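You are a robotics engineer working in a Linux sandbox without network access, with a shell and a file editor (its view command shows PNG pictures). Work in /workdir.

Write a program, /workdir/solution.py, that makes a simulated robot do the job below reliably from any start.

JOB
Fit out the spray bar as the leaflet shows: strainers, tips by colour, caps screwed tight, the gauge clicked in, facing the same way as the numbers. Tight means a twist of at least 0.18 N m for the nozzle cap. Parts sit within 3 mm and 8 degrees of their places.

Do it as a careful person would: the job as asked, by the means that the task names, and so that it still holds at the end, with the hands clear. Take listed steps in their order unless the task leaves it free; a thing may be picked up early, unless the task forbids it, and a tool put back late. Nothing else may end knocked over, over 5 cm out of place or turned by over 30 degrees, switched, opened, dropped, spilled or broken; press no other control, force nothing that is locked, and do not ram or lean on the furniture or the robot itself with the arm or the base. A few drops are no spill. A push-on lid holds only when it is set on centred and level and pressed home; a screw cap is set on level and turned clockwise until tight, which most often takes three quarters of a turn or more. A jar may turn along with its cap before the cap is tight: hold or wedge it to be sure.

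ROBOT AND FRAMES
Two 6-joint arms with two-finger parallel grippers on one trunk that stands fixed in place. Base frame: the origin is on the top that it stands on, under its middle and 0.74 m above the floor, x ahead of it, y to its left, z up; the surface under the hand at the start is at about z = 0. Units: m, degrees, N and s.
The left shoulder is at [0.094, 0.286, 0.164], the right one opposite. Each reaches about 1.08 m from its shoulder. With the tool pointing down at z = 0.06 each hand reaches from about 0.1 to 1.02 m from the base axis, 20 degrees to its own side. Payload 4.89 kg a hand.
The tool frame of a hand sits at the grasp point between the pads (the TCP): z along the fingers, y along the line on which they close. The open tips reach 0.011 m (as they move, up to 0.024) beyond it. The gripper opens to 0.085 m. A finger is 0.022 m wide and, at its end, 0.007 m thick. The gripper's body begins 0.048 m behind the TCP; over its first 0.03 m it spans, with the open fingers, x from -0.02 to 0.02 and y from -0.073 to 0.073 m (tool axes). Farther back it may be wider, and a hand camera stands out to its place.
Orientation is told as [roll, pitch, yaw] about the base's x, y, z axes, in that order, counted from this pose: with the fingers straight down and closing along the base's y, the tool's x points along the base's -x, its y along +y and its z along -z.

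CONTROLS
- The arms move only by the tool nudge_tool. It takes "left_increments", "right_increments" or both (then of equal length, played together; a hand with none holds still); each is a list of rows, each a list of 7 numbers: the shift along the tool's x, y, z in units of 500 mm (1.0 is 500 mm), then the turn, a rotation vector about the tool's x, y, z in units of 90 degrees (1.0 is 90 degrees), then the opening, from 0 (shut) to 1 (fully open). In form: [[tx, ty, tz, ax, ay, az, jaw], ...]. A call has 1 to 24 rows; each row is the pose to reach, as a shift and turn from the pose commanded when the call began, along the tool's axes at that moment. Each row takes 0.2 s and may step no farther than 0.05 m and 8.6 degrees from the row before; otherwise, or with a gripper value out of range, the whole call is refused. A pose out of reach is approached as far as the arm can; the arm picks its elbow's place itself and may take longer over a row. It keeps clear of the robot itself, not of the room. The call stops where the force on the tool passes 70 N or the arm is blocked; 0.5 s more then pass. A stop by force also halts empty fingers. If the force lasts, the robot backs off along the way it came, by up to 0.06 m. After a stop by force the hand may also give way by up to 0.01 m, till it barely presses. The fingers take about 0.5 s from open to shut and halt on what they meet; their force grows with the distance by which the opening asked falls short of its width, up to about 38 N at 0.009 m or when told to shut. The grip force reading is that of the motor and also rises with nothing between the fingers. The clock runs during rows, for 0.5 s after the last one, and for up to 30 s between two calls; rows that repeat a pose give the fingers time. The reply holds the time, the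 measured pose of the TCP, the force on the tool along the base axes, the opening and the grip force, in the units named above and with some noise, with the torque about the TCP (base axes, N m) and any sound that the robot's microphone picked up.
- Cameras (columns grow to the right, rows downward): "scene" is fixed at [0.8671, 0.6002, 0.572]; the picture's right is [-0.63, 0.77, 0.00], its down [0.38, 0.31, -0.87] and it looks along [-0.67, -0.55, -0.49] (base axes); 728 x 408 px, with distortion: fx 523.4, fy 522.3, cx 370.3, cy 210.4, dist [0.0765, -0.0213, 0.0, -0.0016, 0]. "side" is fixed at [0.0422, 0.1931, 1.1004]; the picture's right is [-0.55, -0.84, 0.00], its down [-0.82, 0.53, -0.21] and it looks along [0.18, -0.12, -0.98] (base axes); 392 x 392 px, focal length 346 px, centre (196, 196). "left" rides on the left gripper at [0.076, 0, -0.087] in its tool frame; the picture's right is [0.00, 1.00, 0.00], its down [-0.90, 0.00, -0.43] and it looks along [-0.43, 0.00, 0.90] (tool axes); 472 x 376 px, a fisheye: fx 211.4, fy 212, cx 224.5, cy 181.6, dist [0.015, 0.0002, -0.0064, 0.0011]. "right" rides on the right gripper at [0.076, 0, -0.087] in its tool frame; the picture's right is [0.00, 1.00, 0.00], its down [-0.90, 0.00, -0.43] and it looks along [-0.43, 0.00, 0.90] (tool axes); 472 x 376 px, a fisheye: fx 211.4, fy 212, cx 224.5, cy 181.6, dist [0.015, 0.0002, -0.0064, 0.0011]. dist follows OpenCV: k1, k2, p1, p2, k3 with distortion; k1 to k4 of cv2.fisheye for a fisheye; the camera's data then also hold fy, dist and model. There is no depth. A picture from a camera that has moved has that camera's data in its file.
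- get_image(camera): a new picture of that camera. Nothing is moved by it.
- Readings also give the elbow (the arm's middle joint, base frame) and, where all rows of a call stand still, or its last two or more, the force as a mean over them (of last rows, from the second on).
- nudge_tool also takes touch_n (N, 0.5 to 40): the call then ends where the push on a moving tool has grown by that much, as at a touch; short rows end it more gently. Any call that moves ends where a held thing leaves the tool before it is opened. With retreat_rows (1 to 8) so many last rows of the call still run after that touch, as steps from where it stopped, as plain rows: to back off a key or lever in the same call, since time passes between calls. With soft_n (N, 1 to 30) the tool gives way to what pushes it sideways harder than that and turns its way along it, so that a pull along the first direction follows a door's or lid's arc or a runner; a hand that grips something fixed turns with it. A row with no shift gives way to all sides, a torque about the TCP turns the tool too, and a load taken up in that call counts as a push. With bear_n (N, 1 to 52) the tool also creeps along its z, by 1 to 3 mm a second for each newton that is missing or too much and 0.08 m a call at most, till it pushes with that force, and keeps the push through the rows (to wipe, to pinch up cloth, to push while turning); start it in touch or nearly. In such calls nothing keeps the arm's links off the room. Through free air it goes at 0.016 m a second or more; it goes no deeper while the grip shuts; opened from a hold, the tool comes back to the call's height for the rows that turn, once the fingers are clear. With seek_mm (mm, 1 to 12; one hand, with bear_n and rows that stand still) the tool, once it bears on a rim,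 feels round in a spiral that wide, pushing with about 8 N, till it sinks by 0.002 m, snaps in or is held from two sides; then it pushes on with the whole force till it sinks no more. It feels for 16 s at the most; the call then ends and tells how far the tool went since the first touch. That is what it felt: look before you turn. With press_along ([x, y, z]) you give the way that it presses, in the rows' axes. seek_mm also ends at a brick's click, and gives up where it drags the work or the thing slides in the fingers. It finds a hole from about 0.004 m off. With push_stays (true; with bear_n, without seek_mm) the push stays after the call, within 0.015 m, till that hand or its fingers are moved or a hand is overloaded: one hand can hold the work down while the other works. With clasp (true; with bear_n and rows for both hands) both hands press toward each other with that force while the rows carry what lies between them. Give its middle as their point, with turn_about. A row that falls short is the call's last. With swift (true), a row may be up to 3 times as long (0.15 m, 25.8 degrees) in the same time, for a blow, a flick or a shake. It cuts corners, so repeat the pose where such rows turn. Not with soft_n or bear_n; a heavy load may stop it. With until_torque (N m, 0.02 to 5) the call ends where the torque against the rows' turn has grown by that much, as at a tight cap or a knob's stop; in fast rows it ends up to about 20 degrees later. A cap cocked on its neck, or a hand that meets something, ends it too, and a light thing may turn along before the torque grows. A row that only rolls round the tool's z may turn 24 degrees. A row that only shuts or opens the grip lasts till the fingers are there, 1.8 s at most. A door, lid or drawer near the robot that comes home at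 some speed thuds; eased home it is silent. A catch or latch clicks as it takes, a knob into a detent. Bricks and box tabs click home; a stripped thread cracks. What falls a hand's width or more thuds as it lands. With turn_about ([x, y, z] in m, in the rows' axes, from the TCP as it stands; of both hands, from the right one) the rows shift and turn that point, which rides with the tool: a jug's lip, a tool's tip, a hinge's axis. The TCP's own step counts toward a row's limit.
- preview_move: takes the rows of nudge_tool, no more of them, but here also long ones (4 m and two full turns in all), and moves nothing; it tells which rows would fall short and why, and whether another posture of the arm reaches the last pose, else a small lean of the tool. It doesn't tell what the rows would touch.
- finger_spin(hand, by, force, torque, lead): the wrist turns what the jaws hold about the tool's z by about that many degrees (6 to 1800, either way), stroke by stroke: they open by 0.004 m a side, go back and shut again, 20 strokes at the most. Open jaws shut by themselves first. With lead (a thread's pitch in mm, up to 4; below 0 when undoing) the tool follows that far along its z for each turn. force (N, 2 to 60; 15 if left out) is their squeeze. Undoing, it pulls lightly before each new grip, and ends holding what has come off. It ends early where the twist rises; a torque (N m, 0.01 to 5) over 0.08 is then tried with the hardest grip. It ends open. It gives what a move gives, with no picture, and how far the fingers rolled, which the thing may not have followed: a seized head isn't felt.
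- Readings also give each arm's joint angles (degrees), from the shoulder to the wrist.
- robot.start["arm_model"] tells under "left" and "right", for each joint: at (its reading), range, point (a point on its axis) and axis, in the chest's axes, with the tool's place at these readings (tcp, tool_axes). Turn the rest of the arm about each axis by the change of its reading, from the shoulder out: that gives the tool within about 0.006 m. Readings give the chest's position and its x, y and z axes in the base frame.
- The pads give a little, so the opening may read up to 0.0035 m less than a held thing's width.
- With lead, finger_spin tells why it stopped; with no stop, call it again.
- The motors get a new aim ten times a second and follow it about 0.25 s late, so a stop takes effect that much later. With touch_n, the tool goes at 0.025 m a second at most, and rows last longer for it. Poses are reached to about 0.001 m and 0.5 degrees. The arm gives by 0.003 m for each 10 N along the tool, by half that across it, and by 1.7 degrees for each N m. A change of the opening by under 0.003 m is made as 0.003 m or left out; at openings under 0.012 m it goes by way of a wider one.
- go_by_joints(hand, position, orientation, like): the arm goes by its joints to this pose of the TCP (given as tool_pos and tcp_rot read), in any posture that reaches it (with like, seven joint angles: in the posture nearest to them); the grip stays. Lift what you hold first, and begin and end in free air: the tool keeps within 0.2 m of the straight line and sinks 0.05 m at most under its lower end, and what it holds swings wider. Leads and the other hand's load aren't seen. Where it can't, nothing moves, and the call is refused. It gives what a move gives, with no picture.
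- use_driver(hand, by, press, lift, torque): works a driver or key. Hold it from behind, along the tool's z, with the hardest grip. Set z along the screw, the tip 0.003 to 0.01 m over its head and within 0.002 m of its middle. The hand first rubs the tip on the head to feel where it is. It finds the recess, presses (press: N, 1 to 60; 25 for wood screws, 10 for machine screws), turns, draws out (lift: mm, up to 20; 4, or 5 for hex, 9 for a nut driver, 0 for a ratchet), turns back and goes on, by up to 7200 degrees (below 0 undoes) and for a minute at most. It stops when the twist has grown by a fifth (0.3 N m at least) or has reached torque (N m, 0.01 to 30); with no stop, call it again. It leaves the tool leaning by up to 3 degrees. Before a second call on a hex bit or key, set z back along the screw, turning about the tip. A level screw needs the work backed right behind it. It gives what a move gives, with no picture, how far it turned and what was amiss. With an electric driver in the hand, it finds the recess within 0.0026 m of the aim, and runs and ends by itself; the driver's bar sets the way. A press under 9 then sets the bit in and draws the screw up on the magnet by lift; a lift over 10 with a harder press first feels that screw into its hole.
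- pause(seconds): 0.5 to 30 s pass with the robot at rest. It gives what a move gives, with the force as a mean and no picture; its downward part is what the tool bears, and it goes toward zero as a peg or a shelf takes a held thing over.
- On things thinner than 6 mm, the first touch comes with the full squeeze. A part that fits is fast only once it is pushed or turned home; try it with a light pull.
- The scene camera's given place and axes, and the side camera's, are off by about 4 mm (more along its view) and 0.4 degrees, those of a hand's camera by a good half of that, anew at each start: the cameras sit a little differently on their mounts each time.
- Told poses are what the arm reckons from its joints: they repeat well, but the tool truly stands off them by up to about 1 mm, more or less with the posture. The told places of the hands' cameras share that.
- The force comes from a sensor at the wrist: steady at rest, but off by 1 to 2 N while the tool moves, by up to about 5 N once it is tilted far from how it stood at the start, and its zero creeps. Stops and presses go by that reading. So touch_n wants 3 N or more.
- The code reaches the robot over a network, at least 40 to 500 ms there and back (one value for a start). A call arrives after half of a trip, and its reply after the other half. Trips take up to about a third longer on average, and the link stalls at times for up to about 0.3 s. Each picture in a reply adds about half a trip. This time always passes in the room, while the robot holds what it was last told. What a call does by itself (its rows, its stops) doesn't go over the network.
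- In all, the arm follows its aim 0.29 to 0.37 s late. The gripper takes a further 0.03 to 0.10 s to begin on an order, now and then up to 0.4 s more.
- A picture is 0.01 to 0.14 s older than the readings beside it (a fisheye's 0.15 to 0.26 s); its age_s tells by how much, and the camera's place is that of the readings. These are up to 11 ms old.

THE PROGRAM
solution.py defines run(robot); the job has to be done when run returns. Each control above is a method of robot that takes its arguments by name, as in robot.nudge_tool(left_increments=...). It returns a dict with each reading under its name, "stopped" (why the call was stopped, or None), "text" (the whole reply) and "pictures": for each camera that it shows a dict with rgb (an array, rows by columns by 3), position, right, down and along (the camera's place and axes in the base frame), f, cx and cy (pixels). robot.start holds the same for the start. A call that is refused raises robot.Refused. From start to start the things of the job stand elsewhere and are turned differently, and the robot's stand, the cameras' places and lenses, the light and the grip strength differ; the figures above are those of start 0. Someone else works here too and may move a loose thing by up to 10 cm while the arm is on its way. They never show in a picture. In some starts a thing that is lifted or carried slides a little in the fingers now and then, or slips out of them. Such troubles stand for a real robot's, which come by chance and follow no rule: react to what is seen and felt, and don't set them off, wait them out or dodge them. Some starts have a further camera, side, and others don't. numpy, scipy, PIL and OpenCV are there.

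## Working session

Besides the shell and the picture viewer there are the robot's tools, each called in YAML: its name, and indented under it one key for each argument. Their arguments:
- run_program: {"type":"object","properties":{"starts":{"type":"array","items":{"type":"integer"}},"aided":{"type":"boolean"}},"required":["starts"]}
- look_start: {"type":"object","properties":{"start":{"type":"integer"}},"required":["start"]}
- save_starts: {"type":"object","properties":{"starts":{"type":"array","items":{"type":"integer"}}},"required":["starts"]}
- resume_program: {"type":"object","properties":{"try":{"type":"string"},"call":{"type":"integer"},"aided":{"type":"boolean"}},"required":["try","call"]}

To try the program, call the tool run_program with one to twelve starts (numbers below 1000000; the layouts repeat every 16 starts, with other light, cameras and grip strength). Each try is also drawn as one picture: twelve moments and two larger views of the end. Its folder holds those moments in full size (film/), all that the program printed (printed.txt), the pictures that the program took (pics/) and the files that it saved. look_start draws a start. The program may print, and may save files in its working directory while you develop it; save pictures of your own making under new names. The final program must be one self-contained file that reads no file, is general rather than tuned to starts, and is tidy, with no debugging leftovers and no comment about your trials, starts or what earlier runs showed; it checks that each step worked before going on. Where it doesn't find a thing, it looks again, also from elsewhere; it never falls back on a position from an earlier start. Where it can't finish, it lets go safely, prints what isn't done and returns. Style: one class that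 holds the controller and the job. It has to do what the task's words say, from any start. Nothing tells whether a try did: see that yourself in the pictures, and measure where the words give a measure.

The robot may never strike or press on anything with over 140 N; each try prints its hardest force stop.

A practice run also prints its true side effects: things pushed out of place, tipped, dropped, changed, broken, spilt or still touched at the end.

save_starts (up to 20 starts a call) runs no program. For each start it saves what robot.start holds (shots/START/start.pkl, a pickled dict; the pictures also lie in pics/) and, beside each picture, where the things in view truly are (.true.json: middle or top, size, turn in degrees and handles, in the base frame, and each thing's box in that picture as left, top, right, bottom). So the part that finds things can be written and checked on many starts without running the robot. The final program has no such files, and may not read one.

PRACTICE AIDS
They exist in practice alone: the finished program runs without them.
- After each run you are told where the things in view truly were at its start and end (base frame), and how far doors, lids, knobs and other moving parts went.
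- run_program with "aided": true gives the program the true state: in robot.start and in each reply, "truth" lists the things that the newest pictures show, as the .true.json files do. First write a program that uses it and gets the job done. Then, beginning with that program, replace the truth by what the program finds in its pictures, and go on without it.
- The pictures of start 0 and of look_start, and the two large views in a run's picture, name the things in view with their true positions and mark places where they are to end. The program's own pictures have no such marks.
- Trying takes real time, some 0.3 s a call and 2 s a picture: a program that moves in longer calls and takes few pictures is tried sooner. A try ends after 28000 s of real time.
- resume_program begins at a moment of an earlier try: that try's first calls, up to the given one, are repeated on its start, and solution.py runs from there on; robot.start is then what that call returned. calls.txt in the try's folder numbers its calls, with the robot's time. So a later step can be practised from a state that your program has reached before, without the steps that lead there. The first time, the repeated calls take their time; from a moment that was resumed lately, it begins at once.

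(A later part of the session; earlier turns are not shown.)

```bash
cd /workdir && cat src/d_cam.py
```

```text
# ---------------------------------------------------------------- pictures

def project(shot, points):
    """Pixels (column, row) of points in a fisheye picture."""
    local = (points - shot.eye) @ shot.axes
    radius = norm(local[..., :2]) + 1e-12
    theta = np.arctan2(radius, local[..., 2])
    bent = theta * np.polyval(shot.lens.bend, np.minimum(theta, 1.3) ** 2)
    return local[..., :2] * (bent / radius)[..., None] * shot.lens.focal + shot.lens.centre


def make_lens(picture):
    """A fisheye's figures, with the line of sight of each pixel in the camera's axes."""
    rows, columns = picture["rgb"].shape[:2]
    lens = Record(focal=np.array([picture["f"], picture["fy"]]), centre=np.array([picture["cx"], picture["cy"]]),
                  bend=[*picture["dist"][::-1], 1.0])
    flat = (np.moveaxis(np.mgrid[:rows, :columns][::-1], 0, -1) - lens.centre) / lens.focal
    bent = theta = norm(flat) + 1e-12
    for _ in range(5):
        theta = bent / np.polyval(lens.bend, np.minimum(theta, 1.3) ** 2)
    lens.sight = np.dstack([flat * (np.sin(theta) / bent)[..., None], np.cos(theta)])
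    lens.outside = bent > 1.09
    return lens


def solid_distance(shot, planes):
    """For each pixel, the distance to a convex body; infinite where its line of sight misses."""
    rate = shot.sight @ planes[:, :3].T.astype(np.float32)
    cut = -(planes[:, :3] @ shot.eye + planes[:, 3]).astype(np.float32) / np.where(rate == 0, 1e-9, rate)
    enter, leave = np.where(rate < 0, cut, 0).max(-1), np.where(rate >= 0, cut, np.inf).min(-1)
    return np.where(enter < leave, enter, np.inf)


def sphere_distance(shot, spheres):
    """For each pixel, about the distance to the nearest of these spheres; infinite where it sees none."""
    canvas = np.full(shot.sight.shape[:2], np.inf, np.float32)
    offsets = spheres[:, :3] - shot.eye
    for k in np.argsort(-norm(offsets)):
        far, radius = norm(offsets[k]), spheres[k, 3]
        if radius < 0.95 * far and angle(offsets[k], shot.axes[:, 2]) < 65 + np.degrees(np.arcsin(radius / far)):
            rim = CIRCLE * np.tan(np.arcsin(radius / far)) + UP
            corners = project(shot, shot.eye + rim @ frame(offsets[k]).T)
            cv2.fillPoly(canvas, [corners.round().astype(np.int32)], float(far))
    return canvas


def silhouette(shot, part, margin):
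    """The pixels that a part covers, with a margin round it."""
    canvas = np.zeros(shot.sight.shape[:2], np.uint8)
    for _, piece in part.kind.pieces:
        cv2.fillConvexPoly(canvas, cv2.convexHull(project(shot, placed(piece, part)).round().astype(np.int32)), 1)
    return distance_transform_edt(canvas == 0) <= margin / norm(part.place - shot.eye) * shot.lens.focal[0]


def ramp(value, none, full):
    return np.clip((value - none) / (full - none), 0, 1)


def sharpen(value, none, full):
    """0 where the value is under none and 1 where it is over full, with each edge half way up its step."""
    disc = cv2.getStructuringElement(cv2.MORPH_ELLIPSE, (5, 5))
    high, low = cv2.dilate(value, disc), np.minimum(cv2.erode(value, disc), none)
    return ramp(high, none, full) * ramp((value - low) / (np.maximum(high, full) - low), 0.15, 0.85)


def split_layers(rgb, table_colour):
    """How surely (0 to 1) each pixel shows each paint or the bare table, and the log of its brightness."""
    r, g, b = np.moveaxis(cv2.GaussianBlur(rgb.astype(np.float32), (0, 0), 0.5) / table_colour, 2, 0)

    def lead(strong, weak):
        return (strong - weak) / (strong + weak + 0.08)

    light, cool = (r + g + b) / 3, lead(b, r)
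    warm, grey = np.maximum(lead(np.minimum(r, g), b), 0), ramp(np.abs(cool - 0.06), 0.26, 0.16)
    return {"blue": sharpen(np.maximum(np.minimum(cool, 2.5 * lead(b, g)), 0.08), 0.2, 0.32),
            "red": sharpen(np.maximum(lead(r, g) - warm, 0), 0.07, 0.16),
            "green": sharpen(np.maximum(np.minimum(lead(g, r), 2.5 * lead(g, b)), 0), 0.07, 0.14),
            "yellow": sharpen(warm, 0.12, 0.24), "brass": sharpen(warm, 0.07, 0.15),
            "dark": sharpen(0.6 - light + 2 * np.clip(cool, 0, 0.11), 0.15, 0.28) * grey,
            "steel": sharpen(np.maximum(cool, 0.3 * np.maximum(light - 1.06, 0)), 0.03, 0.06) * grey,
            "bare": ramp(np.abs(cool), 0.06, 0.02), "log": np.log(light + 0.06)}


def sample(shot, layer, points):
    """Values of a layer at points in space; NaN outside the picture."""
    pixels = project(shot, points)
    return map_coordinates(layer, [pixels[..., 1], pixels[..., 0]], order=1, cval=np.nan)


def visible(shot, layer, hidden):
    """One of the picture's layers, with NaN where it is hidden."""
    return np.where(hidden, np.nan, shot.layers[layer])


def contrast(shot, layer, high, low, gain):
    """Mean evidence, from -1 to 1, that the layer is higher at the points high than at the points low."""
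    step = gain * np.nan_to_num(sample(shot, layer, high) - sample(shot, layer, low))
    return np.mean(step / (1 + np.abs(step)), -1)


def climb(score, start, steps):
    """The parameters near start with the highest score, and that score; steps are their scales."""
    steps = np.asarray(steps, float)
    simplex = np.vstack([np.zeros(len(steps)), np.eye(len(steps))])
    best = minimize(lambda u: -score(start + u * steps), simplex[0], method="Nelder-Mead",
                    options={"initial_simplex": simplex, "xatol": 0.02, "fatol": 1e-5})
    return start + best.x * steps, -best.fun


def coverage(patch, piece, swell):
    """How much (0 to 1) of each pixel of a patch a convex piece covers, when it is fattened by swell pixels."""
    corners = project(patch.shot, piece)
    a, b = unit(corners[-len(CIRCLE):].mean(0) - corners[:len(CIRCLE)].mean(0) + 1e-9)
    normals = CIRCLE[:, :2] @ [[a, b], [-b, a]]
    return 0.5 - 0.5 * np.tanh((patch.pixels @ normals.T - (corners @ normals.T).max(0)).max(1) - swell)


def gather(shots, kind, place, loose, margin=0.006, most=2000):
    """The pixels round a part in each picture, with what they show of its paints.

    A part that is held or mounted isn't hidden by the bar, and only its first paint can be trusted.
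    """
    patches, paints = [], kind.paints[:None if loose else 1]
    for shot in shots:
        far = norm(place - shot.eye)
        shown = ~shot.hand & (shot.sight @ unit(place - shot.eye).astype(np.float32) > np.cos((kind.reach + margin) / far))
        for paint in paints:
            limit = np.inf if paint in ("dark", "steel") else far  # these look like the fixtures and the robot
            clear = shown & (shot.depth >= limit) if loose else shown
            rows, columns = np.argwhere(clear)[::1 + clear.sum() // most].T
            if len(rows):
                patches.append(Record(shot=shot, paint=paint, pixels=np.stack([columns, rows], 1).astype(float),
                                      values=shot.layers[paint][rows, columns]))
    return patches


def render(patches, part, swell=0.0):
    """What the patches would show of a part, and what they do show.

    Plain pieces may show the paint or not. Of the gauge's case only the top surely looks like steel.
    """
    pieces, model = [(paint, placed(piece, part)) for paint, piece in part.kind.pieces], []
    for patch in patches:
        must = may = 0.0
        for paint, piece in sorted(pieces, key=lambda item: -norm(item[1].mean(0) - patch.shot.eye)):
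            cover = coverage(patch, piece, swell)
            if paint in (patch.paint, None):
                may = np.maximum(may, cover)
            if paint == patch.paint == "steel":
                cover = coverage(patch, piece[piece[:, 2] > piece[:, 2].max() - 0.008], swell)
            must = np.maximum(must, cover) if paint == patch.paint else np.minimum(must, 1 - cover)
        model.append(np.clip(patch.values, must, may))
    return np.concatenate(model), np.concatenate([patch.values for patch in patches])


def agreement(patches, part):
    """How well (0 to 1) a part in this pose accounts for the paint in the patches."""
    model, seen = render(patches, part) if patches else np.zeros((2, 1))
    return 2 * model @ seen / (model @ model + seen @ seen + 8)


def fit_pose(patches, guess, shifts, turns=(), pivot=np.zeros(3), swell=0.2):
    """The pose near guess that explains the patches best, with its match (0 to 1) and its misfit.

    shifts and turns are the ways in which the part may differ from the guess, each as long as its
    standard deviation; the turns are about the pivot, a point of the part. swell is the number of
    pixels by which blur may have fattened the outline.
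    """
    if sum(len(patch.pixels) for patch in patches) < 30:
        return Record(kind=guess.kind, place=guess.place, axes=guess.axes, match=0.0, misfit=np.inf)
    shifts, turns = np.reshape(shifts, (-1, 3)), np.reshape(turns, (-1, 3))

    def pose(u):
        axes = turn_by(u[1 + len(shifts):] @ turns) @ guess.axes
        place = guess.place + u[1:1 + len(shifts)] @ shifts + (guess.axes - axes) @ pivot
        return Record(kind=guess.kind, place=place, axes=axes)

    def errors(u):
        return np.concatenate([np.subtract(*render(patches, pose(u), swell * u[0])), u])

    best = least_squares(errors, np.zeros(1 + len(shifts) + len(turns)), method="lm", xtol=1e-3, ftol=1e-3, max_nfev=150)
    part = pose(best.x)
    part.match, part.misfit = agreement(patches, part), 2 * best.cost
    return part


def rest_guesses(kind, tilt, spot, sight):
    """Poses at rest whose painted pieces have their middle on this line of sight."""
    for heading in range(0, 360 if tilt % 180 else 1 if kind.round else 180, 30):
        axes = rest_axes(kind, tilt, heading)
        rise = stand_height(kind, axes) + kind.tray / 2 + axes[2] @ kind.middle - spot[2]
        yield Record(kind=kind, place=spot + sight * rise / sight[2] - axes @ kind.middle, axes=axes)


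def free_turns(kind, axes, tilt=3.0):
    """The turns of a part at rest: freely about the vertical, where that shows, and a little aslant."""
    return [X * tilt, Y * tilt] + ([] if kind.round and abs(axes[2, 2]) > 0.98 else [UP * 30])
```

```bash
cd /workdir && cat src/e_find.py
```

```text
# ---------------------------------------------------------------- finding things

def level_grid(low, high, cell, height):
    xs, ys = np.arange(low[0], high[0], cell), np.arange(low[1], high[1], cell)
    return np.stack(np.meshgrid(xs, ys, [height], indexing="ij"), -1)[:, :, 0]


def read_grid(grid, values, points):
    """Values of a map at the cells under these points."""
    cells = (points[..., :2] - grid[0, 0, :2]) / (grid[1, 0, 0] - grid[0, 0, 0])
    return map_coordinates(values, [cells[..., 0], cells[..., 1]], order=1, mode="nearest")


def top_views(shots, layer, grid, loose=True):
    """A layer of each picture as it falls on a level grid; NaN where that isn't seen."""
    return np.array([sample(shot, visible(shot, layer, shot.hand | (loose & np.isfinite(shot.depth))), grid)
                     for shot in shots])


def find_spots(shots, paint, radius, height, count, low=TABLE_LOW, high=TABLE_HIGH):
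    """The points at this height that look most like the middle of a lone patch of a paint."""
    cell = 0.003
    grid = level_grid(low, high, cell, height)
    total, weight = 0.0, 0.0
    for view in top_views(shots, paint, grid):
        known = np.isfinite(view).astype(float)
        (core, cover), (wide, _) = [
            (blurred[..., 0] / (blurred[..., 1] + 1e-6), blurred[..., 1])
            for blurred in (cv2.GaussianBlur(np.dstack([np.nan_to_num(view), known]), (0, 0), scale * radius / cell)
                            for scale in (0.5, 1.4))]
        total, weight = total + cover * (core - 1.2 * wide), weight + cover
    score = total / (weight + 0.5)
    peaks = (score == maximum_filter(score, 7)) & (score > 0.03)
    return grid[peaks][np.argsort(-score[peaks])[:count]]


def locate(shots, kind, spot, tilts):
    """The pose of a part that rests near a spot with one of these tilts."""
    sight = np.mean([unit(shot.eye - spot) / norm(shot.eye - spot) ** 2 for shot in shots], 0)
    patches = gather(shots, kind, spot, True, margin=0.024 if kind is GAUGE else 0.008, most=900)
    fits = []
    for tilt in tilts:
        for guess in sorted(rest_guesses(kind, tilt, spot, sight), key=lambda guess: -agreement(patches, guess))[:3]:
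            part = fit_pose(patches, guess, np.eye(3) * 0.01, free_turns(kind, guess.axes, 1.0))
            foot = part.place[2] - stand_height(kind, part.axes)
            part.misfit += min(foot / 0.0015, 0) ** 2 + np.clip(foot / 0.004, 0, 3.5) ** 2
            part.tilt = tilt
            fits.append(part)
    best = min(fits, key=lambda fit: fit.misfit)
    patches = gather(shots, kind, best.place, True, margin=0.004)
    part = fit_pose(patches, best, np.eye(3) * 0.003, free_turns(kind, best.axes, 2.0))
    if abs(angle(part.axes[:, 2], UP) - best.tilt) < 5:
        heading = part.axes[:, 2 if best.tilt % 180 else 0]
        axes = rest_axes(kind, best.tilt, np.degrees(np.arctan2(heading[1], heading[0])))
        levels = np.array([0, 0 if best.tilt else kind.tray])
        foot = min(part.place[2] - stand_height(kind, axes) - levels, key=abs)
        if foot < 0.0045:
            guess = Record(kind=kind, place=part.place - sight * foot / sight[2], axes=axes)
            part = fit_pose(patches, guess, np.diag([0.003, 0.003, 0.0002]), free_turns(kind, axes, 0.0)[2:])
    part.match = agreement(gather(shots, kind, part.place, True, margin=0.003 if kind is GAUGE else 0.012), part)
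    return part


def brightness(shots, part, rings):
    """Log brightness at points of a part's face whose normal is its z, in the pictures that see that face."""
    facing = [shot for shot in shots if angle(shot.eye - part.place, part.axes[:, 2]) < 72]
    values = [sample(shot, visible(shot, "log", shot.hand), placed(rings, part)) for shot in facing]
    return [value for value in values if np.isfinite(value).all()]


def face_dial(shots, gauge):
    """Turn the gauge's pose so that its x leaves the dial, which is told from the back by its dark hub."""
    rings = np.array([CIRCLE * radius + UP * 11 for radius in (0.7, 1.5, 2.5, 3.5, 6, 8)]) * MM
    evidence = 0.0
    for side in (1, -1):
        face = Record(place=placed(UP * 0.015, gauge), axes=frame(gauge.axes[:, 0] * side))
        for values in brightness(shots, face, rings):
            evidence += side * (min(np.median(values[4:]) - values[:4].min(), 0.36) - 0.18)
    if evidence < 0:
        gauge.axes = gauge.axes @ turn(UP, 180)
    gauge.sure = evidence != 0


def find_clutter(shots, part, margin):
    """What lies round a part: the distances on a grid to the low things, and to the taller blue ones."""
    shots = [Record(**{**vars(shot), "hand": shot.hand | silhouette(shot, part, margin)}) for shot in shots]
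    maps = []
    for height in (0.013, 0.022):
        grid = level_grid(part.place - 0.11, part.place + 0.11, 0.002, height)
        if maps:
            taken = top_views(shots, "blue", grid)
        else:
            taken = 1 - top_views(shots, "bare", grid) * (1 - top_views(shots, "dark", grid))
        taken = binary_opening(np.fmin.reduce(taken) > 0.5, np.ones((3, 3)))
        taken[0, 0] = True
        maps.append((grid, distance_transform_edt(~taken) * 0.002 - 0.001))
    return maps


def clutter_gaps(clutter, spheres):
    return np.min([np.hypot(np.maximum(read_grid(grid, distances, spheres), 0), np.maximum(spheres[..., 2] - grid[0, 0, 2], 0))
                   for grid, distances in clutter], 0) - spheres[..., 3]


def find_held(shots, hold):
    """Where a held part truly sits in the tool frame. What shows in one picture alone is background."""
    shot = shots[0]
    layers = {paint: np.min([other.layers[paint] for other in shots], 0) for paint in hold.kind.paints}
    view = Record(lens=shot.lens, eye=(shot.eye - shot.tool.place) @ shot.tool.axes, axes=CAMERA_AXES,
                  sight=shot.sight @ shot.tool.axes, hand=shot.fingers, layers=layers)
    patches = gather([view], hold.kind, hold.place, False, margin=0.008)
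    twist = [hold.axes[:, 0] * 4] if hold.kind is GAUGE else []
    firm, slid = [fit_pose(patches, hold, np.diag([shift, 0.0003, shift]), [Y * lean, *twist], UP * hold.height, swell=1.0)
                  for shift, lean in ((0.0003, 1), (0.003, 6))]
    return Record(**{**vars(hold), **vars(slid if slid.misfit < firm.misfit - 8 else firm)})


def find_upright(shots, kind, place, rise):
    """A part that stands upright on the bar near this place; rise is how unsure its height is."""
    guess = Record(kind=kind, place=place, axes=np.eye(3))
    for margin in (0.009, 0.004):
        patches = gather(shots, kind, guess.place, False, margin)
        guess.place = np.append(guess.place[:2], place[2])
        guess = fit_pose(patches, guess, np.diag([0.004, 0.004, rise]))
    return guess


def find_leaflet(shots):
    """The leaflet, by the patch of table that it covers."""
    grid = level_grid(TABLE_LOW, TABLE_HIGH, 0.004, 0.0)
    bare = np.nan_to_num(np.fmax.reduce(top_views(shots, "bare", grid)), nan=0.5)
    edge = [((0, y, 0), X) for y in np.linspace(-0.2, 0.2, 21)]
    edge += [((x, -0.21 * side, 0), Y * side) for x in np.linspace(0.012, 0.08, 6) for side in (1, -1)]
    points, inward = np.array(edge).swapaxes(0, 1)

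    def score(poses):
        poses = np.reshape(poses, (-1, 3))
        axes, places = turn(UP, poses[:, 2]).swapaxes(1, 2), (poses * [1, 1, 0])[:, None]
        return sum(sign * read_grid(grid, bare, places + (points + inward * depth) @ axes).mean(1)
                   for sign, depth in ((1, -0.006), (-0.5, 0.006), (-0.5, 0.06)))

    poses = np.array(list(product(np.arange(0.3, 0.66, 0.008), np.arange(-0.36, 0.36, 0.02), range(-45, 46, 3))))
    (x, y, yaw), match = climb(lambda pose: score(pose)[0], poses[score(poses).argmax()], (0.004, 0.01, 2))
    return Record(place=np.array([x, y, 0]), axes=turn(UP, yaw), match=match)


def find_bar(shots):
    """The bar, by its brass socket and the steel top with four necks that runs from it."""
    top, beside = [np.array([(x * side, y, 0.057) for y in np.linspace(0.02, 0.29, 28) for side in (1, -1)])
                   for x in (0.013, 0.024)]
    rims, holes = [np.vstack([CIRCLE * radius + (0, y, NECK_TOP) for y in NECK_PLACES]) for radius in (0.0091, 0.005)]
    bars = []
    for spot in find_spots(shots, "brass", 0.011, NECK_TOP - 0.006, 4):
        guess = Record(kind=SOCKET, place=spot * [1, 1, 0] + UP * NECK_TOP, axes=np.eye(3))
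        socket = fit_pose(gather(shots, SOCKET, guess.place, True), guess, np.diag([0.005, 0.005, 0.001]))
        place, yaws = socket.place * [1, 1, 0], np.arange(0, 360, 0.25)
        turns = turn(UP, yaws).swapaxes(1, 2)
        steel, necks = [np.mean([contrast(shot, visible(shot, layer, shot.hand), place + high @ turns, place + low @ turns, 3)
                                 for shot in shots], 0) for layer, high, low in (("steel", top, beside), ("log", rims, holes))]
        best = (steel + 2 * necks).argmax()
        bars.append(Record(place=place, axes=turns[best].T, match=steel[best] * socket.match))
    return max(bars, key=lambda bar: bar.match, default=Record(match=0.0))


def find_rim(shots, guess):
    """The middle of an empty neck's bright rim near guess, and how clearly it shows."""
    logs = [(shot, visible(shot, "log", shot.hand)) for shot in shots]

    def score(places):
        places = places[..., None, :]
        return np.mean([contrast(shot, log, places + CIRCLE * 0.0091, places + CIRCLE * beside, 4)
                        for shot, log in logs for beside in (0.0068, 0.0068, 0.0111)], 0)

    places = guess + level_grid((-0.007, -0.007), (0.0071, 0.0071), 0.0007, 0.0).reshape(-1, 3)
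    return climb(lambda place: score(place) - 0.01 * ((place[2] - guess[2]) / MM) ** 2,
                 places[score(places).argmax()], [0.0005] * 3)


def camera_offset(shots):
    """How far the camera stands off its assumed place, in the tool frame, going by the outline of the open pads."""
    tip, half = fingertip(shots[0].opening) - 0.0011, shots[0].opening / 2
    runs = [((0.0105, half + 0.0015, tip), (0.0105, half + 0.0055, tip), (0.7, 0, 0.7), 8),
            ((0.0085, half, tip), (-0.0095, half, tip), (0.3, -0.9, 0.3), 8),
            ((-0.0115, half, tip - 0.004), (-0.0115, half, tip - 0.03), (-0.2, -1, -0.2), 8),
            ((0.0105, half + 0.007, tip - 0.002), (0.0105, half + 0.007, tip - 0.007), (0.2, 1, 0.2), 6)]
    edge = np.vstack([np.linspace(a, b, count) * [1, side, 1] for a, b, _, count in runs for side in (1, -1)])
    out = np.vstack([[unit(way) * [1, side, 1]] * count for _, _, way, count in runs for side in (1, -1)])
    lights = [(shot, np.exp(shot.layers["log"])) for shot in shots]

    def score(shifts, reach):
        outside, inside = [edge - shifts[..., None, :] + out * way for way in (reach, -reach)]
        return np.mean([contrast(shot, light, placed(outside, shot.tool), placed(inside, shot.tool), 1.5)
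                        for shot, light in lights], 0)

    shifts = np.mgrid[-6:7, -6:7, -9:10].reshape(3, -1).T * 0.0015
    return climb(lambda shift: score(shift, 0.001), shifts[score(shifts, 0.0015).argmax()], [0.0005] * 3)[0]
```

```bash
cd /workdir && sed -n 1,300p src/f_job.py
```

```text
# ---------------------------------------------------------------- the controller and the job

class SprayBarFitter:
    """Drives the robot and keeps track of the table. A step that fails raises RuntimeError and is tried anew."""

    def __init__(self, robot):
        self.robot, self.readings = robot, robot.start
        chest = np.array(robot.start["chest position"])
        self.arms = {hand: read_arm(robot.start["arm_model"][hand], chest) for hand in HANDS}
        self.jaws = dict.fromkeys(HANDS, FULL_OPENING)
        self.held = dict.fromkeys(HANDS)
        self.eyes = dict.fromkeys(HANDS, CAMERA_EYE)
        self.lenses = {}
        self.floor = LEAFLET[:, 2].max() + 0.015  # how low the hands may travel
        self.fixtures, self.seats, self.loose, self.overview = [], [], [], []
        self.phantoms = []                        # parts that were listed, but not there on a closer look
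        self.course, self.shunned = None, []      # the tool's axes as last asked for, and those that led to setbacks
        self.holds = {kind.name: list_holds(kind) for kind in KINDS}
        self.steps = [(kind, neck) for kinds in ([STRAINER] * 4, [TIPS[colour] for colour in TIP_COLOURS], [CAP] * 4)
                      for neck, kind in enumerate(kinds)] + [(GAUGE, 4)]

    # ------------------------------------------------------------ moving

    def tool(self, hand):
        turned = Rotation.from_euler("xyz", self.readings[hand + "_tcp_rot"], degrees=True).as_matrix()
        return Record(place=np.array(self.readings[hand + "_tool_pos"]), axes=turned @ DOWN)

    def joints(self, hand):
        return np.delete(self.readings[hand + "_joint angles"], 2)[None]

    def opening(self, hand):
        return self.readings[hand + "_opening"]

    def call(self, hand, control, /, **arguments):
        """Use a control that moves a hand; tells why it stopped early, if it did."""
        self.readings = getattr(self.robot, control)(**arguments)
        hold = self.held[hand]
        if hold and self.opening(hand) < hold.width - 0.0045:
            self.held[hand] = None
            raise RuntimeError(f"the {hold.kind.name} slipped out of the fingers")
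        return self.readings["stopped"]

    def nudge(self, hand, shifts, turns, **options):
        """One call, with its rows as shifts and rotation vectors along the tool's axes."""
        jaws = np.full((len(shifts), 1), self.jaws[hand] / FULL_OPENING)
        rows = np.hstack([np.divide(shifts, 0.5), np.divide(turns, 90), jaws])
        return self.call(hand, "nudge_tool", **{hand + "_increments": rows.tolist()}, **options)

    def follow(self, hand, places, axes, touch=None):
        """Take the tool through these poses; tells whether it was stopped by a touch of that force."""
        while len(places):
            tool = self.tool(hand)
            turns = rotation_vector(tool.axes.T @ axes[:24])
            count = np.cumprod(norm(turns) < 120).sum()
            if self.nudge(hand, (places[:count] - tool.place) @ tool.axes, turns[:count], **({"touch_n": touch} if touch else {})):
                if touch:
                    return True
                raise RuntimeError(self.readings["stopped"])
            tool = self.tool(hand)
            if norm(tool.place - places[count - 1]) > 0.008 or norm(rotation_vector(tool.axes.T @ axes[count - 1])) > 1.5:
                raise RuntimeError(f"the {hand} hand fell short of its aim")
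            places, axes = places[count:], axes[count:]
        return False

    def slide(self, hand, place, axes=None, step=0.02, touch=None):
        """Go straight to a nearby pose, and come to rest there."""
        tool = self.tool(hand)
        turned = np.zeros(3) if axes is None else rotation_vector(axes @ tool.axes.T)
        count = int(max(norm(place - tool.place) / step, norm(turned) / 5)) + 1
        shares = np.minimum(np.arange(1, count + (1 if touch else 3)) / count, 1)[:, None]
        return self.follow(hand, tool.place + shares * (place - tool.place), turn_by(shares * turned) @ tool.axes, touch)

    def grip(self, hand, opening):
        self.jaws[hand] = min(opening, FULL_OPENING)
        self.nudge(hand, STILL, STILL)

    def travel(self, hand, place, axes):
        """Go to a pose by the shortest way that is clear of the robot and of the things on the table."""
        arm, tool = self.arms[hand], self.tool(hand)
        self.course = axes

        def exits(start, turned):
            away = unit(UP - turned[:, 2])
            joints = inverse(arm, start + np.array([0 * UP, 0.04 * UP, 0.1 * away, 0.2 * away]), [turned] * 4)
            return joints[joint_room(arm, joints) > -4.5]

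        starts, ends = exits(tool.place, tool.axes), exits(place, axes)
        if not len(starts) or not len(ends):
            raise RuntimeError("a pose is out of reach")
        middle = (starts[-1] + ends[-1]) / 2
        ready = np.hstack([middle[:1], self.parked(hand)[0, 1:5], middle[5:]])
        detours = [[middle + way * size] for way in np.vstack([np.eye(6), -np.eye(6)]) for size in (10, 30)]
        for middles in ([[], [ready]], detours):
            routes = [np.array([starts[0], start, *between, end, ends[0]])
                      for start, between, end in product(starts, middles, ends)]
            for route in sorted(routes, key=lambda corners: norm(np.diff(corners, axis=0) * JOINT_WEIGHTS).sum()):
                path = pace(arm, route)
                room = self.room(hand, np.linspace(path[:-1], path[1:], 3, axis=1).reshape(-1, 6))
                if room.min() > min(0, room[0], room[-1]) - 0.002:
                    self.follow(hand, *forward(arm, np.vstack([path[1:], path[-1:], path[-1:]]))[:2])
                    return
        raise RuntimeError(f"the {hand} hand finds no clear way")

    def parked(self, hand):
        return inverse(self.arms[hand], (0.42, np.sign(self.arms[hand].base[1]) * 0.5, 0.35), DOWN)

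    def park(self, hand):
        if np.abs(self.joints(hand) - self.parked(hand)).max() > 2:
            places, axes, _ = forward(self.arms[hand], self.parked(hand))
            self.travel(hand, places[0], axes[0])

    # ------------------------------------------------------------ what is in the way

    def obstacles(self, but=None):
        """Spheres that cover the loose parts, the necks and what is mounted on them."""
        loose = [carried(part.kind.spheres, part.place, part.axes) for part in self.loose if part is not but]
        return np.vstack([POST[:1], *loose, *[seat.spheres for seat in self.seats if seat is not but]])

    def thing_gaps(self, spheres, but=None):
        fixed = [depth_outside(fixture, spheres[..., :3]) - spheres[..., 3] for fixture in self.fixtures]
        return np.min([gaps(spheres, self.obstacles(but)), *fixed], 0)

    def shape(self, hand):
        """Spheres that cover a hand and what it holds, in the tool frame."""
        hold, spheres = self.held[hand], hand_spheres(self.opening(hand))
        return np.vstack([spheres, carried(hold.kind.spheres, hold.place, hold.axes)]) if hold else spheres

    def arm_body(self, hand, joints):
        return np.concatenate(arm_spheres(self.arms[hand], joints, hand_spheres(self.opening(hand))), 1)[0]

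    def robot_room(self, hand, joints, shape, other_body):
        """What is left of the margins that the robot keeps to itself, and the spheres that move."""
        tool, forearm, column = arm_spheres(self.arms[hand], joints, shape)
        moving = np.concatenate([tool, forearm], 1)
        room = np.min([gaps(tool, column).min(1) - 0.025, gaps(moving, POST).min(1) - 0.025,
                       gaps(moving, other_body).min(1) - 0.03, joint_room(self.arms[hand], joints) * MM], 0)
        return room, moving

    def room(self, hand, joints):
        """What is left of all the margins for travelling, in each of these postures."""
        other_body = self.arm_body(OTHER[hand], self.joints(OTHER[hand]))
        room, moving = self.robot_room(hand, joints, self.shape(hand), other_body)
        return np.nan_to_num(np.min([room, self.thing_gaps(moving).min(1) - 0.012,
                                     (moving[..., 2] - moving[..., 3]).min(1) - self.floor], 0), nan=-1)

    # ------------------------------------------------------------ planning

    def rate(self, hand, pose, holds, but=None, clutter=(), like=None):
        """For each hold, the cheapest pose of the tool that has the part in this pose; like is a turn to keep near."""
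        spins = pose.axes @ turn(UP, np.arange(0, 360, 15 if pose.kind.round else 360))
        axes = spins @ np.array([hold.axes.T for hold in holds])[:, None]
        places = pose.place - np.einsum("hsij,hj->hsi", axes, [hold.place for hold in holds])
        tilts = angle(axes[..., 2], -UP)
        owners, spun = np.nonzero((tilts < STEEPEST) & (np.abs(axes[..., 2, 1]) < 0.75))
        places, axes, tilts = places[owners, spun], axes[owners, spun], tilts[owners, spun]
        shapes = np.array([working_shape(hold.width) for hold in holds])[owners]
        spheres = carried(shapes, places, axes)
        joints = [inverse(self.arms[hand], places + way_out(axes) * rise, axes) for rise in (0, APPROACH)]
        limits = np.minimum(*[joint_room(self.arms[hand], postures) for postures in joints])
        table, things = (spheres[..., 2] - spheres[..., 3]).min(1), self.thing_gaps(spheres, but).min(1)
        costs = (tilts / 40) ** 2 + 2 * axes[:, 2, 1] ** 2 + ramp(limits, 25, 0) + ramp(table, 0.004, 0.001) + 4 * ramp(things, 0.01, 0) ** 2
        if clutter:
            costs += 8 * ramp(clutter_gaps(clutter, spheres).min(1), 0.004, -0.004) ** 2
        if like is not None:
            costs += 1.5 * ramp(np.einsum("nij,ij->n", axes, like), 3, 2.5)
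        for shunned in self.shunned:
            costs += 1.5 * ramp(np.einsum("nij,ij->n", axes, shunned), 2, 3)
        eyes = places + axes @ (CAMERA_EYE - UP * APPROACH)
        costs += 2 * ramp(self.thing_gaps(beads(pose.place, eyes, 9, 0.015)[:, 2:], but).min(1), 0, -0.015)
        open_ones = np.flatnonzero((limits > 0) & (table > 0.001) & (things > 0))
        idle, best = self.arm_body(OTHER[hand], self.parked(OTHER[hand])), {}
        for batch in np.array_split(open_ones[np.argsort(costs[open_ones])], len(open_ones) // 150 + 1):
            batch = [k for k in batch if owners[k] not in best or costs[k] < best[owners[k]].cost]
            rooms = [self.robot_room(hand, postures[batch], shapes[batch], idle) for postures in joints] if batch else []
            spare = np.min([np.minimum(room, self.thing_gaps(moving[:, shapes.shape[1]:]).min(1) - 0.012) for room, moving in rooms], 0) if batch else []
            for k, room in zip(batch, spare):
                cost = costs[k] + 3 * ramp(room, 0.02, 0) ** 2
                if room > 0 and (owners[k] not in best or cost < best[owners[k]].cost):
                    best[owners[k]] = Record(place=places[k], axes=axes[k], cost=cost, hold=holds[owners[k]])
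        return list(best.values())

    def seated(self, kind, seat):
        """The pose that a part is to have on its seat."""
        return Record(kind=kind, place=seat.place + UP * kind.seat, axes=seat.axes, seat=seat)

    def free_spots(self):
        """Points of the table with much room round them, where both picking and setting down are easy."""
        grid = level_grid((0.1, -0.42), (0.5, 0.42), 0.005, 0.013)
        free = np.fmax.reduce(top_views(self.overview, "bare", grid) * (1 - top_views(self.overview, "dark", grid))) > 0.5
        free &= gaps(np.dstack([grid, np.zeros(free.shape)]), self.obstacles()) > 0
        room = distance_transform_edt(np.pad(free, 1))[1:-1, 1:-1] * 0.005
        room *= np.min([norm(grid[..., :2] - arm.base[:2]) for arm in self.arms.values()], 0) > 0.26
        spots = []
        while room.max() > 0.03 and len(spots) < 4:
            spots.append(grid.reshape(-1, 3)[room.argmax()])
            room *= norm(grid - spots[-1]) > 0.1
        return [spot * [1, 1, 0] for spot in spots]

    def stages(self, kind, hold=None):
        """Poses in which a part may be set down, the best for a new grip first; last of all, just as it is held."""
        stances = [(rest_axes(kind, tilt, 0), 0) for tilt in kind.stages]
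        if hold:
            stances.append((DOWN @ hold.axes, fingertip(0) - hold.place[2] + 0.003))
        for (stance, least), spot in product(stances, self.free_spots()):
            for heading in (90, 270, 180, 0)[:1 if kind.round and stance[2, 2] == 1 else 4]:
                place = spot + UP * max(stand_height(kind, stance), least)
                yield Record(kind=kind, place=place, axes=turn(UP, heading) @ stance, seat=None, tries=0)

    def plan(self, part, seat, clutter, last=None):
        """How to take a part and where to put it: on its seat or, if no hold serves for both, down again."""
        holds, picks = self.holds[part.kind.name], {}
        for goal in chain([self.seated(part.kind, seat)], self.stages(part.kind)):
            plans = []
            for hand in sorted(HANDS, key=lambda name: norm(self.arms[name].base - part.place)):
                key = hand, goal.seat is None
                if key not in picks:
                    like = last.pick.axes if last and last.hand == hand else None
                    picks[key] = self.rate(hand, part, [hold for hold in holds if hold.mounts or not goal.seat], part, clutter, like)
                puts = self.rate(hand, goal, [pick.hold for pick in picks[key]], goal.seat or part) if picks[key] else []
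                for put in puts:
                    pick = next(pick for pick in picks[key] if pick.hold is put.hold)
                    cost = pick.cost + put.cost + put.hold.cost + (2 if last and last.hand != hand else 0)
                    plans.append(Record(hand=hand, pick=pick, put=put, goal=goal, cost=cost))
                if plans and min(plan.cost for plan in plans) < 6:
                    break
            if plans:
                return min(plans, key=lambda plan: plan.cost)
        raise RuntimeError(f"no grip reaches the {part.kind.name}")

    # ------------------------------------------------------------ seeing

    def photograph(self, hand):
        """A picture of a hand's camera, with how the robot stood."""
        picture = self.robot.get_image(camera=hand)["pictures"][hand]
        if hand not in self.lenses:
            self.lenses[hand] = make_lens(picture)
        arm = arm_spheres(self.arms[hand], self.joints(hand), hand_spheres(self.opening(hand)))[1:]
        body = np.vstack([POST + [0, 0, 0, 0.02], arm[0][0], arm[1][0], self.arm_body(OTHER[hand], self.joints(OTHER[hand]))])
        return Record(side=hand, rgb=picture["rgb"], tool=self.tool(hand), opening=self.opening(hand), body=body, hold=self.held[hand])

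    def develop(self, photo):
        """Add a picture's lines of sight, its colour layers, and what is known to hide things in it."""
        lens, tool = self.lenses[photo.side], photo.tool
        shot = Record(**vars(photo), lens=lens, eye=placed(self.eyes[photo.side], tool), axes=tool.axes @ CAMERA_AXES)
        shot.sight = (lens.sight @ shot.axes.T).astype(np.float32)
        fingers = [solid_distance(shot, solid(placed(piece, tool))) for piece in gripper_pieces(photo.opening)]
        shot.hand = shot.fingers = lens.outside | np.isfinite(fingers).any(0)
        if photo.hold:
            load = Record(kind=photo.hold.kind, place=placed(photo.hold.place, tool), axes=tool.axes @ photo.hold.axes)
            shot.hand = shot.fingers | silhouette(shot, load, 0.003)
        spheres = np.vstack([photo.body, *[seat.spheres + [0, 0, 0, 0.003] for seat in self.seats]])
        shot.depth = np.min([sphere_distance(shot, spheres), *[solid_distance(shot, fixture) for fixture in self.fixtures]], 0)
        ground = shot.eye[:2] - shot.sight[..., :2] * (shot.eye[2] / np.minimum(shot.sight[..., 2:], -MM))
        table = ((ground > TABLE_LOW) & (ground < TABLE_HIGH)).all(-1) & ~shot.hand & np.isinf(shot.depth)
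        shot.layers = split_layers(photo.rgb, np.median(photo.rgb[table if table.any() else ~shot.hand], 0).astype(np.float32))
        return shot

    def inspect(self, hand, pose, target):
        """Two pictures of a target from either side, with the tool turned as it is in this pose and a little off it."""
        offsets = np.array(list(product((-15, 15), range(-80, 81, 20), (-50, -80), (10, 35, 70)))) * MM
        places = placed(offsets[:, :3], pose) + offsets[:, 3:] * UP
        eyes = places + pose.axes @ self.eyes[hand]
        hidden = self.thing_gaps(beads(target, eyes, 9, 0.005)[:, 2:]).min(1) < 0
        fingers = carried(self.shape(hand), places, pose.axes)
        covered = ramp(gaps(beads(target, eyes, 16, 0.0)[:, :10], fingers).min(1), 0.012, 0)
        costs = norm(eyes - target) / 0.04 + (offsets[:, 1] / 0.06) ** 2 + (offsets[:, 0] > 0)
        costs += 3 * hidden + 4 * covered + 4 * ramp(angle(eyes - target, UP), 48, 75)
        costs[self.room(hand, inverse(self.arms[hand], places, [pose.axes] * len(places))) < 0] = np.inf
        pairs = costs + costs[:, None] + np.maximum(24 - angle(eyes - target, eyes[:, None] - target), 0) / 2
        if np.isinf(pairs.min()):
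            raise RuntimeError(f"the {hand} hand has no room to look")
        shots = []
        for place in sorted(places[list(np.unravel_index(pairs.argmin(), pairs.shape))], key=lambda p: norm(p - self.tool(hand).place)):
            self.travel(hand, place, pose.axes)
            shots.append(self.develop(self.photograph(hand)))
        return shots

    def sweep(self, viewpoints):
        """Pictures of the whole table."""
        photos = []
        for hand in HANDS[::-1]:
            self.park(OTHER[hand])
            self.jaws[hand] = FULL_OPENING
            for x, y, pitch in viewpoints:
                self.travel(hand, np.array([x, y * np.sign(self.arms[hand].base[1]), 0.34]), turn(Y, pitch) @ DOWN)
                photos.append(self.photograph(hand))
        return photos

    def find_fixtures(self):
        """Calibrate the cameras on the pads, and find the leaflet and the bar."""
        for hand in HANDS:
            place = self.tool(hand).place
            self.slide(hand, place + UP * max(0.35 - place[2], 0))
        photos = []
        for viewpoints in VIEWPOINTS:
            photos += self.sweep(viewpoints)
            for hand in HANDS:
                own = [self.develop(photo) for photo in photos if photo.side == hand]
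```

```bash
cd /workdir && sed -n 300,600p src/f_job.py
```

```text
                own = [self.develop(photo) for photo in photos if photo.side == hand]
                self.eyes[hand] = self.eyes[hand] + camera_offset(own)
            shots = [self.develop(photo) for photo in photos]
            leaflet, bar = find_leaflet(shots), find_bar(shots)
            if leaflet.match > 0.25 and bar.match > 0.2:
                break
        else:
            raise RuntimeError("the spray bar or its leaflet isn't found")
        self.fixtures = [solid(placed(LEAFLET * [1.1, 1.05, 1.05] - X * 0.008, leaflet))] + [solid(placed(b, bar)) for b in BAR_BOXES]
        for along in (*NECK_PLACES, 0):
            place = placed(np.array([0, along, NECK_TOP]), bar)
            self.seats.append(Record(place=place, axes=bar.axes @ turn(UP, 180), top=None, doubtful=False,
                                     spheres=np.array([[*(place - UP * 0.008), 0.0135]])))
        self.floor = 0.035
        self.take_stock(photos)

    def take_stock(self, photos):
        """List the loose parts that are still needed."""
        self.overview, self.loose = [self.develop(photo) for photo in photos], []
        for kind in KINDS[::-1]:
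            count = self.needed(kind)
            spots = find_spots(self.overview, kind.paints[0], kind.radius, 0.016, count + 3) if count else []
            found = [locate(self.overview, kind, spot, kind.rests[:1 if kind.round else 2])
                     for spot in spots if not self.claimed(spot, self.loose)]
            for part in found:
                part.match -= 0.2 * self.claimed(placed(kind.middle, part), self.phantoms)
                part.tries = 0
            self.loose += sorted(found, key=lambda part: -part.match)[:count]

    def needed(self, kind):
        return sum(wanted is kind for wanted, _ in self.steps)

    @staticmethod
    def claimed(spot, parts):
        """How many of these parts lie at a spot."""
        return sum(norm((placed(part.kind.middle, part) - spot)[:2]) < 0.015 for part in parts)

    def find_again(self, shots, part):
        """Set a part's pose right from close pictures; it may have been moved. Tells how far it was off."""
        kind, middle = part.kind, placed(part.kind.middle, part)
        others = [other for other in self.loose if other is not part and other.kind is kind]
        spots = find_spots(shots, kind.paints[0], kind.radius, max(middle[2], 0.012), 5, middle - 0.13, middle + 0.13)
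        for spot in sorted([middle, *spots], key=lambda spot: (spot is middle, norm(spot - middle))):
            seen = locate(shots, kind, spot, kind.rests)
            if 0.55 < seen.match < 0.88:
                seen = max(seen, locate(shots, kind, placed(kind.middle, seen), kind.rests), key=lambda fit: fit.match)
            if seen.match > SURE and not self.claimed(placed(kind.middle, seen), others):
                off = norm(seen.place - part.place)
                part.place, part.axes = seen.place, seen.axes
                if kind is GAUGE:
                    face_dial(shots, part)
                return off
        self.loose = [other for other in self.loose if other is not part]
        self.phantoms.append(part)
        raise RuntimeError(f"the {kind.name} isn't where it was seen")

    def find_seat(self, shots, seat):
        """The middle of the top of a neck or of the socket, going by what is uppermost on it."""
        if seat.top:
            seen = find_upright(shots, seat.top.mounted, seat.place + UP * seat.top.seat, 0.0007)
            place, clear = seen.place - UP * seat.top.seat, seen.match > SURE
        elif seat is self.seats[4]:
            seen = find_upright(shots, SOCKET, seat.place, 0.0007)
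            place, clear = seen.place, seen.match > SURE
        else:
            place, match = find_rim(shots, seat.place)
            clear = match > 0.1
        if not clear or norm(place - seat.place) > 0.008:
            raise RuntimeError("the place on the bar doesn't look as it should")
        if not seat.top:
            seat.place = np.append(place[:2], NECK_TOP)
        return np.append(place[:2], NECK_TOP)

    # ------------------------------------------------------------ handling

    def fetch(self, part, seat):
        """Look closely at a part and lift it; returns the plan that it was taken for."""
        plan = self.plan(part, seat, find_clutter(self.overview, part, 0.006))
        for _ in range(4):
            last = plan
            self.park(OTHER[plan.hand])
            self.jaws[plan.hand] = plan.pick.hold.width + 2 * PLAY
            shots = self.inspect(plan.hand, plan.pick, part.place)
            off = self.find_again(shots, part)
            plan = self.plan(part, seat, find_clutter(shots, part, 0.002), last)
            if off < 0.025 and plan.hand == last.hand and norm(rotation_vector(plan.pick.axes.T @ last.pick.axes)) < 35:
                break
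        else:
            raise RuntimeError(f"the {part.kind.name} isn't seen clearly")
        self.close_on(plan.hand, plan.pick)
        self.loose = [other for other in self.loose if other is not part]
        self.held[plan.hand] = plan.pick.hold
        self.slide(plan.hand, plan.pick.place + UP * APPROACH, step=0.012)
        return plan

    def close_on(self, hand, pick):
        """Bring the fingers round a part and shut them."""
        self.jaws[hand] = pick.hold.width + 2 * PLAY
        self.travel(hand, pick.place + way_out(pick.axes) * APPROACH, pick.axes)
        self.slide(hand, pick.place, pick.axes, step=0.003, touch=6)
        if norm(self.tool(hand).place - pick.place) > 0.0025:
            raise RuntimeError(f"the fingers met something on their way to the {pick.hold.kind.name}")
        self.grip(hand, 0)
        if not -0.0035 < self.opening(hand) - pick.hold.width < 0.0025:
            raise RuntimeError(f"the fingers missed the {pick.hold.kind.name}")

    def let_go(self, hand):
        """Open the fingers and draw them out of the way."""
        self.held[hand] = None
        if not self.jaws[hand]:
            self.grip(hand, self.opening(hand) + 2 * PLAY)
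        tool = self.tool(hand)
        self.slide(hand, tool.place + way_out(tool.axes) * APPROACH, step=0.012)

    def aim(self, hand, goal, like):
        """The pose of the tool that has the held part at its goal."""
        for put in self.rate(hand, goal, [self.held[hand]], goal.seat, like=like):
            return put
        raise RuntimeError(f"the {goal.kind.name} can't be put in place as it is held")

    def lower(self, hand, put, rise):
        """Lower the held part till it touches, slowly over the last rise; returns how far above its goal it is."""
        self.travel(hand, put.place + UP * (rise + 0.03), put.axes)
        self.slide(hand, put.place + UP * (rise + 0.01), put.axes)
        self.slide(hand, put.place - UP * 0.002, put.axes, step=0.0012, touch=5)
        return self.tool(hand).place[2] - put.place[2]

    def set_aside(self, hand, planned=(), like=None):
        """Set the held part down on a free spot of the table."""
        hold = self.held[hand]
        for goal in chain(planned, self.stages(hold.kind, hold)):
            for put in self.rate(hand, goal, [hold], like=like):
                self.lower(hand, put, 0)
                self.loose.insert(0, goal)
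                return self.let_go(hand)
        raise RuntimeError(f"there is nowhere to set the {hold.kind.name} down")

    def insert(self, hand, goal, like):
        """Look at the held part and its seat, bring it home there, and let go."""
        kind, seat = goal.kind, goal.seat
        put, rise, slack = self.aim(hand, goal, like), kind.entry - kind.seat, kind.home - kind.seat
        shots = self.inspect(hand, Record(place=put.place + UP * rise, axes=put.axes), goal.place)
        self.held[hand], seat.doubtful = find_held(shots, self.held[hand]), kind is not GAUGE
        share = 0.35 if kind is CAP else 1  # a tip has play, and its cap has to meet the neck
        goal.place = share * self.find_seat(shots, seat) + (1 - share) * seat.place + UP * kind.seat
        put = self.aim(hand, goal, put.axes)
        if self.lower(hand, put, rise) > slack or kind is GAUGE:
            self.feel_in(hand, kind)
        if not (self.holds_fast(hand) if kind is GAUGE else self.tool(hand).place[2] - put.place[2] < slack):
            raise RuntimeError(f"the {kind.name} doesn't go in")
        self.let_go(hand)

    def feel_in(self, hand, kind):
        """Feel round for the hole under the held part, and push it in."""
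        down = -self.tool(hand).axes[2]
        self.nudge(hand, STILL, STILL, bear_n=kind.push, seek_mm=kind.seek, press_along=down.tolist())

    def holds_fast(self, hand):
        """Whether the gauge was heard to click in, or else withstands a light pull."""
        if "snap" in self.readings["text"]:
            return True
        return self.slide(hand, self.tool(hand).place + UP * 0.005, step=0.0005, touch=5)

    def reach_over(self, goal):
        """A hand, the nearer one if it can, and its pose for gripping a part on its seat; a cap from straight above."""
        holds = [hold for hold in self.holds[goal.kind.name]
                 if hold.mounts and hold.cost == 0 and (hold.lean == 0 or goal.kind is not CAP)]
        for hand in sorted(HANDS, key=lambda name: norm(self.tool(name).place - goal.place)):
            picks = self.rate(hand, goal, holds, goal.seat, like=self.tool(hand).axes)
            if picks:
                self.park(OTHER[hand])
                return hand, min(picks, key=lambda pick: pick.cost)
        raise RuntimeError(f"the place of the {goal.kind.name} is out of reach")

    def is_seated(self, goal):
        """Look whether a part sits upright on its seat."""
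        hand, pick = self.reach_over(goal)
        self.jaws[hand] = pick.hold.width + 2 * PLAY
        shots = self.inspect(hand, pick, goal.place)
        seen = find_upright(shots, goal.kind.mounted, goal.place, 0.0007 if goal.kind is CAP else 0.003)
        return seen.match > SURE and norm((seen.place - goal.place) / [0.003, 0.003, 0.0045]) < 1

    def spin(self, hand, by, torque):
        """Screw or unscrew; tells how far the fingers rolled, and whether the twist rose to that torque."""
        stop = self.call(hand, "finger_spin", hand=hand, by=by, force=20, torque=torque, lead=THREAD_PITCH * np.sign(by))
        self.jaws[hand] = self.opening(hand)
        return abs(self.readings["fingers rolled"]), "torque asked" in (stop or "")

    def tighten(self, goal):
        """Screw down a cap that is set on its neck. One that binds early is cocked, and is taken off again."""
        hand, pick = self.reach_over(goal)
        self.close_on(hand, pick)
        turned = 0
        for _ in range(3):
            rolled, tight = self.spin(hand, 720, CAP_TORQUE)
            turned += rolled
            if tight:
                break
        if tight and turned > 540:
            return self.let_go(hand)
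        self.spin(hand, -1440, 3 * CAP_TORQUE)
        self.grip(hand, 0)
        self.held[hand] = pick.hold
        raise RuntimeError("the cap doesn't screw down")

    def back_off(self):
        """After a setback: set down what is held, and draw the hands up."""
        for hand in HANDS:
            place = self.tool(hand).place
            low = place[2] < 0.15
            stuck = low and self.held[hand] and self.slide(hand, place + UP * APPROACH, step=0.002, touch=8)
            if self.held[hand] and not stuck:
                self.set_aside(hand)
            elif low:
                self.let_go(hand)

    # ------------------------------------------------------------ the job

    def choose(self, kind, thorough):
        """The part to take next. The table is surveyed anew if one is missing or none has served."""
        def listed():
            return sorted((part for part in self.loose if part.kind is kind), key=lambda part: part.tries // 2)

        if len(listed()) < self.needed(kind) or listed()[0].tries > 3:
            self.phantoms += [part for part in listed() if part.tries > 3]
            self.take_stock(self.sweep(sum(VIEWPOINTS[:1 + thorough], ())))
        for part in listed():
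            part.tries += 1
            return part
        raise RuntimeError(f"no {kind.name} is found")

    def attempt(self, kind, seat, number):
        """Take a part one step on; tells whether it is now fitted."""
        goal = self.seated(kind, seat)
        if not (seat.doubtful and self.is_seated(goal)):
            plan = self.fetch(self.choose(kind, number > 2), seat)
            if not plan.goal.seat:
                self.set_aside(plan.hand, [plan.goal], plan.put.axes)
                return False
            self.insert(plan.hand, plan.goal, plan.put.axes)
            goal = self.seated(kind, seat)
            if kind is not GAUGE and not self.is_seated(goal):
                raise RuntimeError(f"the {kind.name} isn't seated")
        if kind is CAP:
            self.tighten(goal)
        seat.top, seat.doubtful = kind, False
        seat.spheres = np.vstack([seat.spheres, carried(kind.spheres, goal.place, goal.axes)])
        return True

    def fit(self, kind, seat):
        self.shunned = []
        for number in range(12):
            try:
                if self.shunned:
                    self.back_off()
                if self.attempt(kind, seat, number):
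                    return
            except (RuntimeError, self.robot.Refused) as setback:
                self.setback(setback)
                self.shunned.append(self.course)
        raise RuntimeError(f"the {kind.name} could not be fitted")

    def setback(self, why):
        print("Trying again:", why)

    def withdraw(self):
        """Leave nothing in the hands, and take them clear of the work."""
        for action in (self.back_off, self.back_off, *[partial(self.park, hand) for hand in HANDS]):
            with suppress(RuntimeError, self.robot.Refused):
                action()

    def run(self):
        try:
            self.find_fixtures()
            while self.steps:
                kind, neck = self.steps[0]
                self.fit(kind, self.seats[neck])
                self.steps.pop(0)
        except (RuntimeError, self.robot.Refused) as failure:
            undone = [kind.name if kind is GAUGE else f"{kind.name} {neck + 1}" for kind, neck in self.steps]
            print(f"Stopped: {failure}. Not done: {', '.join(undone)}.")
        finally:
            self.withdraw()


def run(robot):
    SprayBarFitter(robot).run()
```

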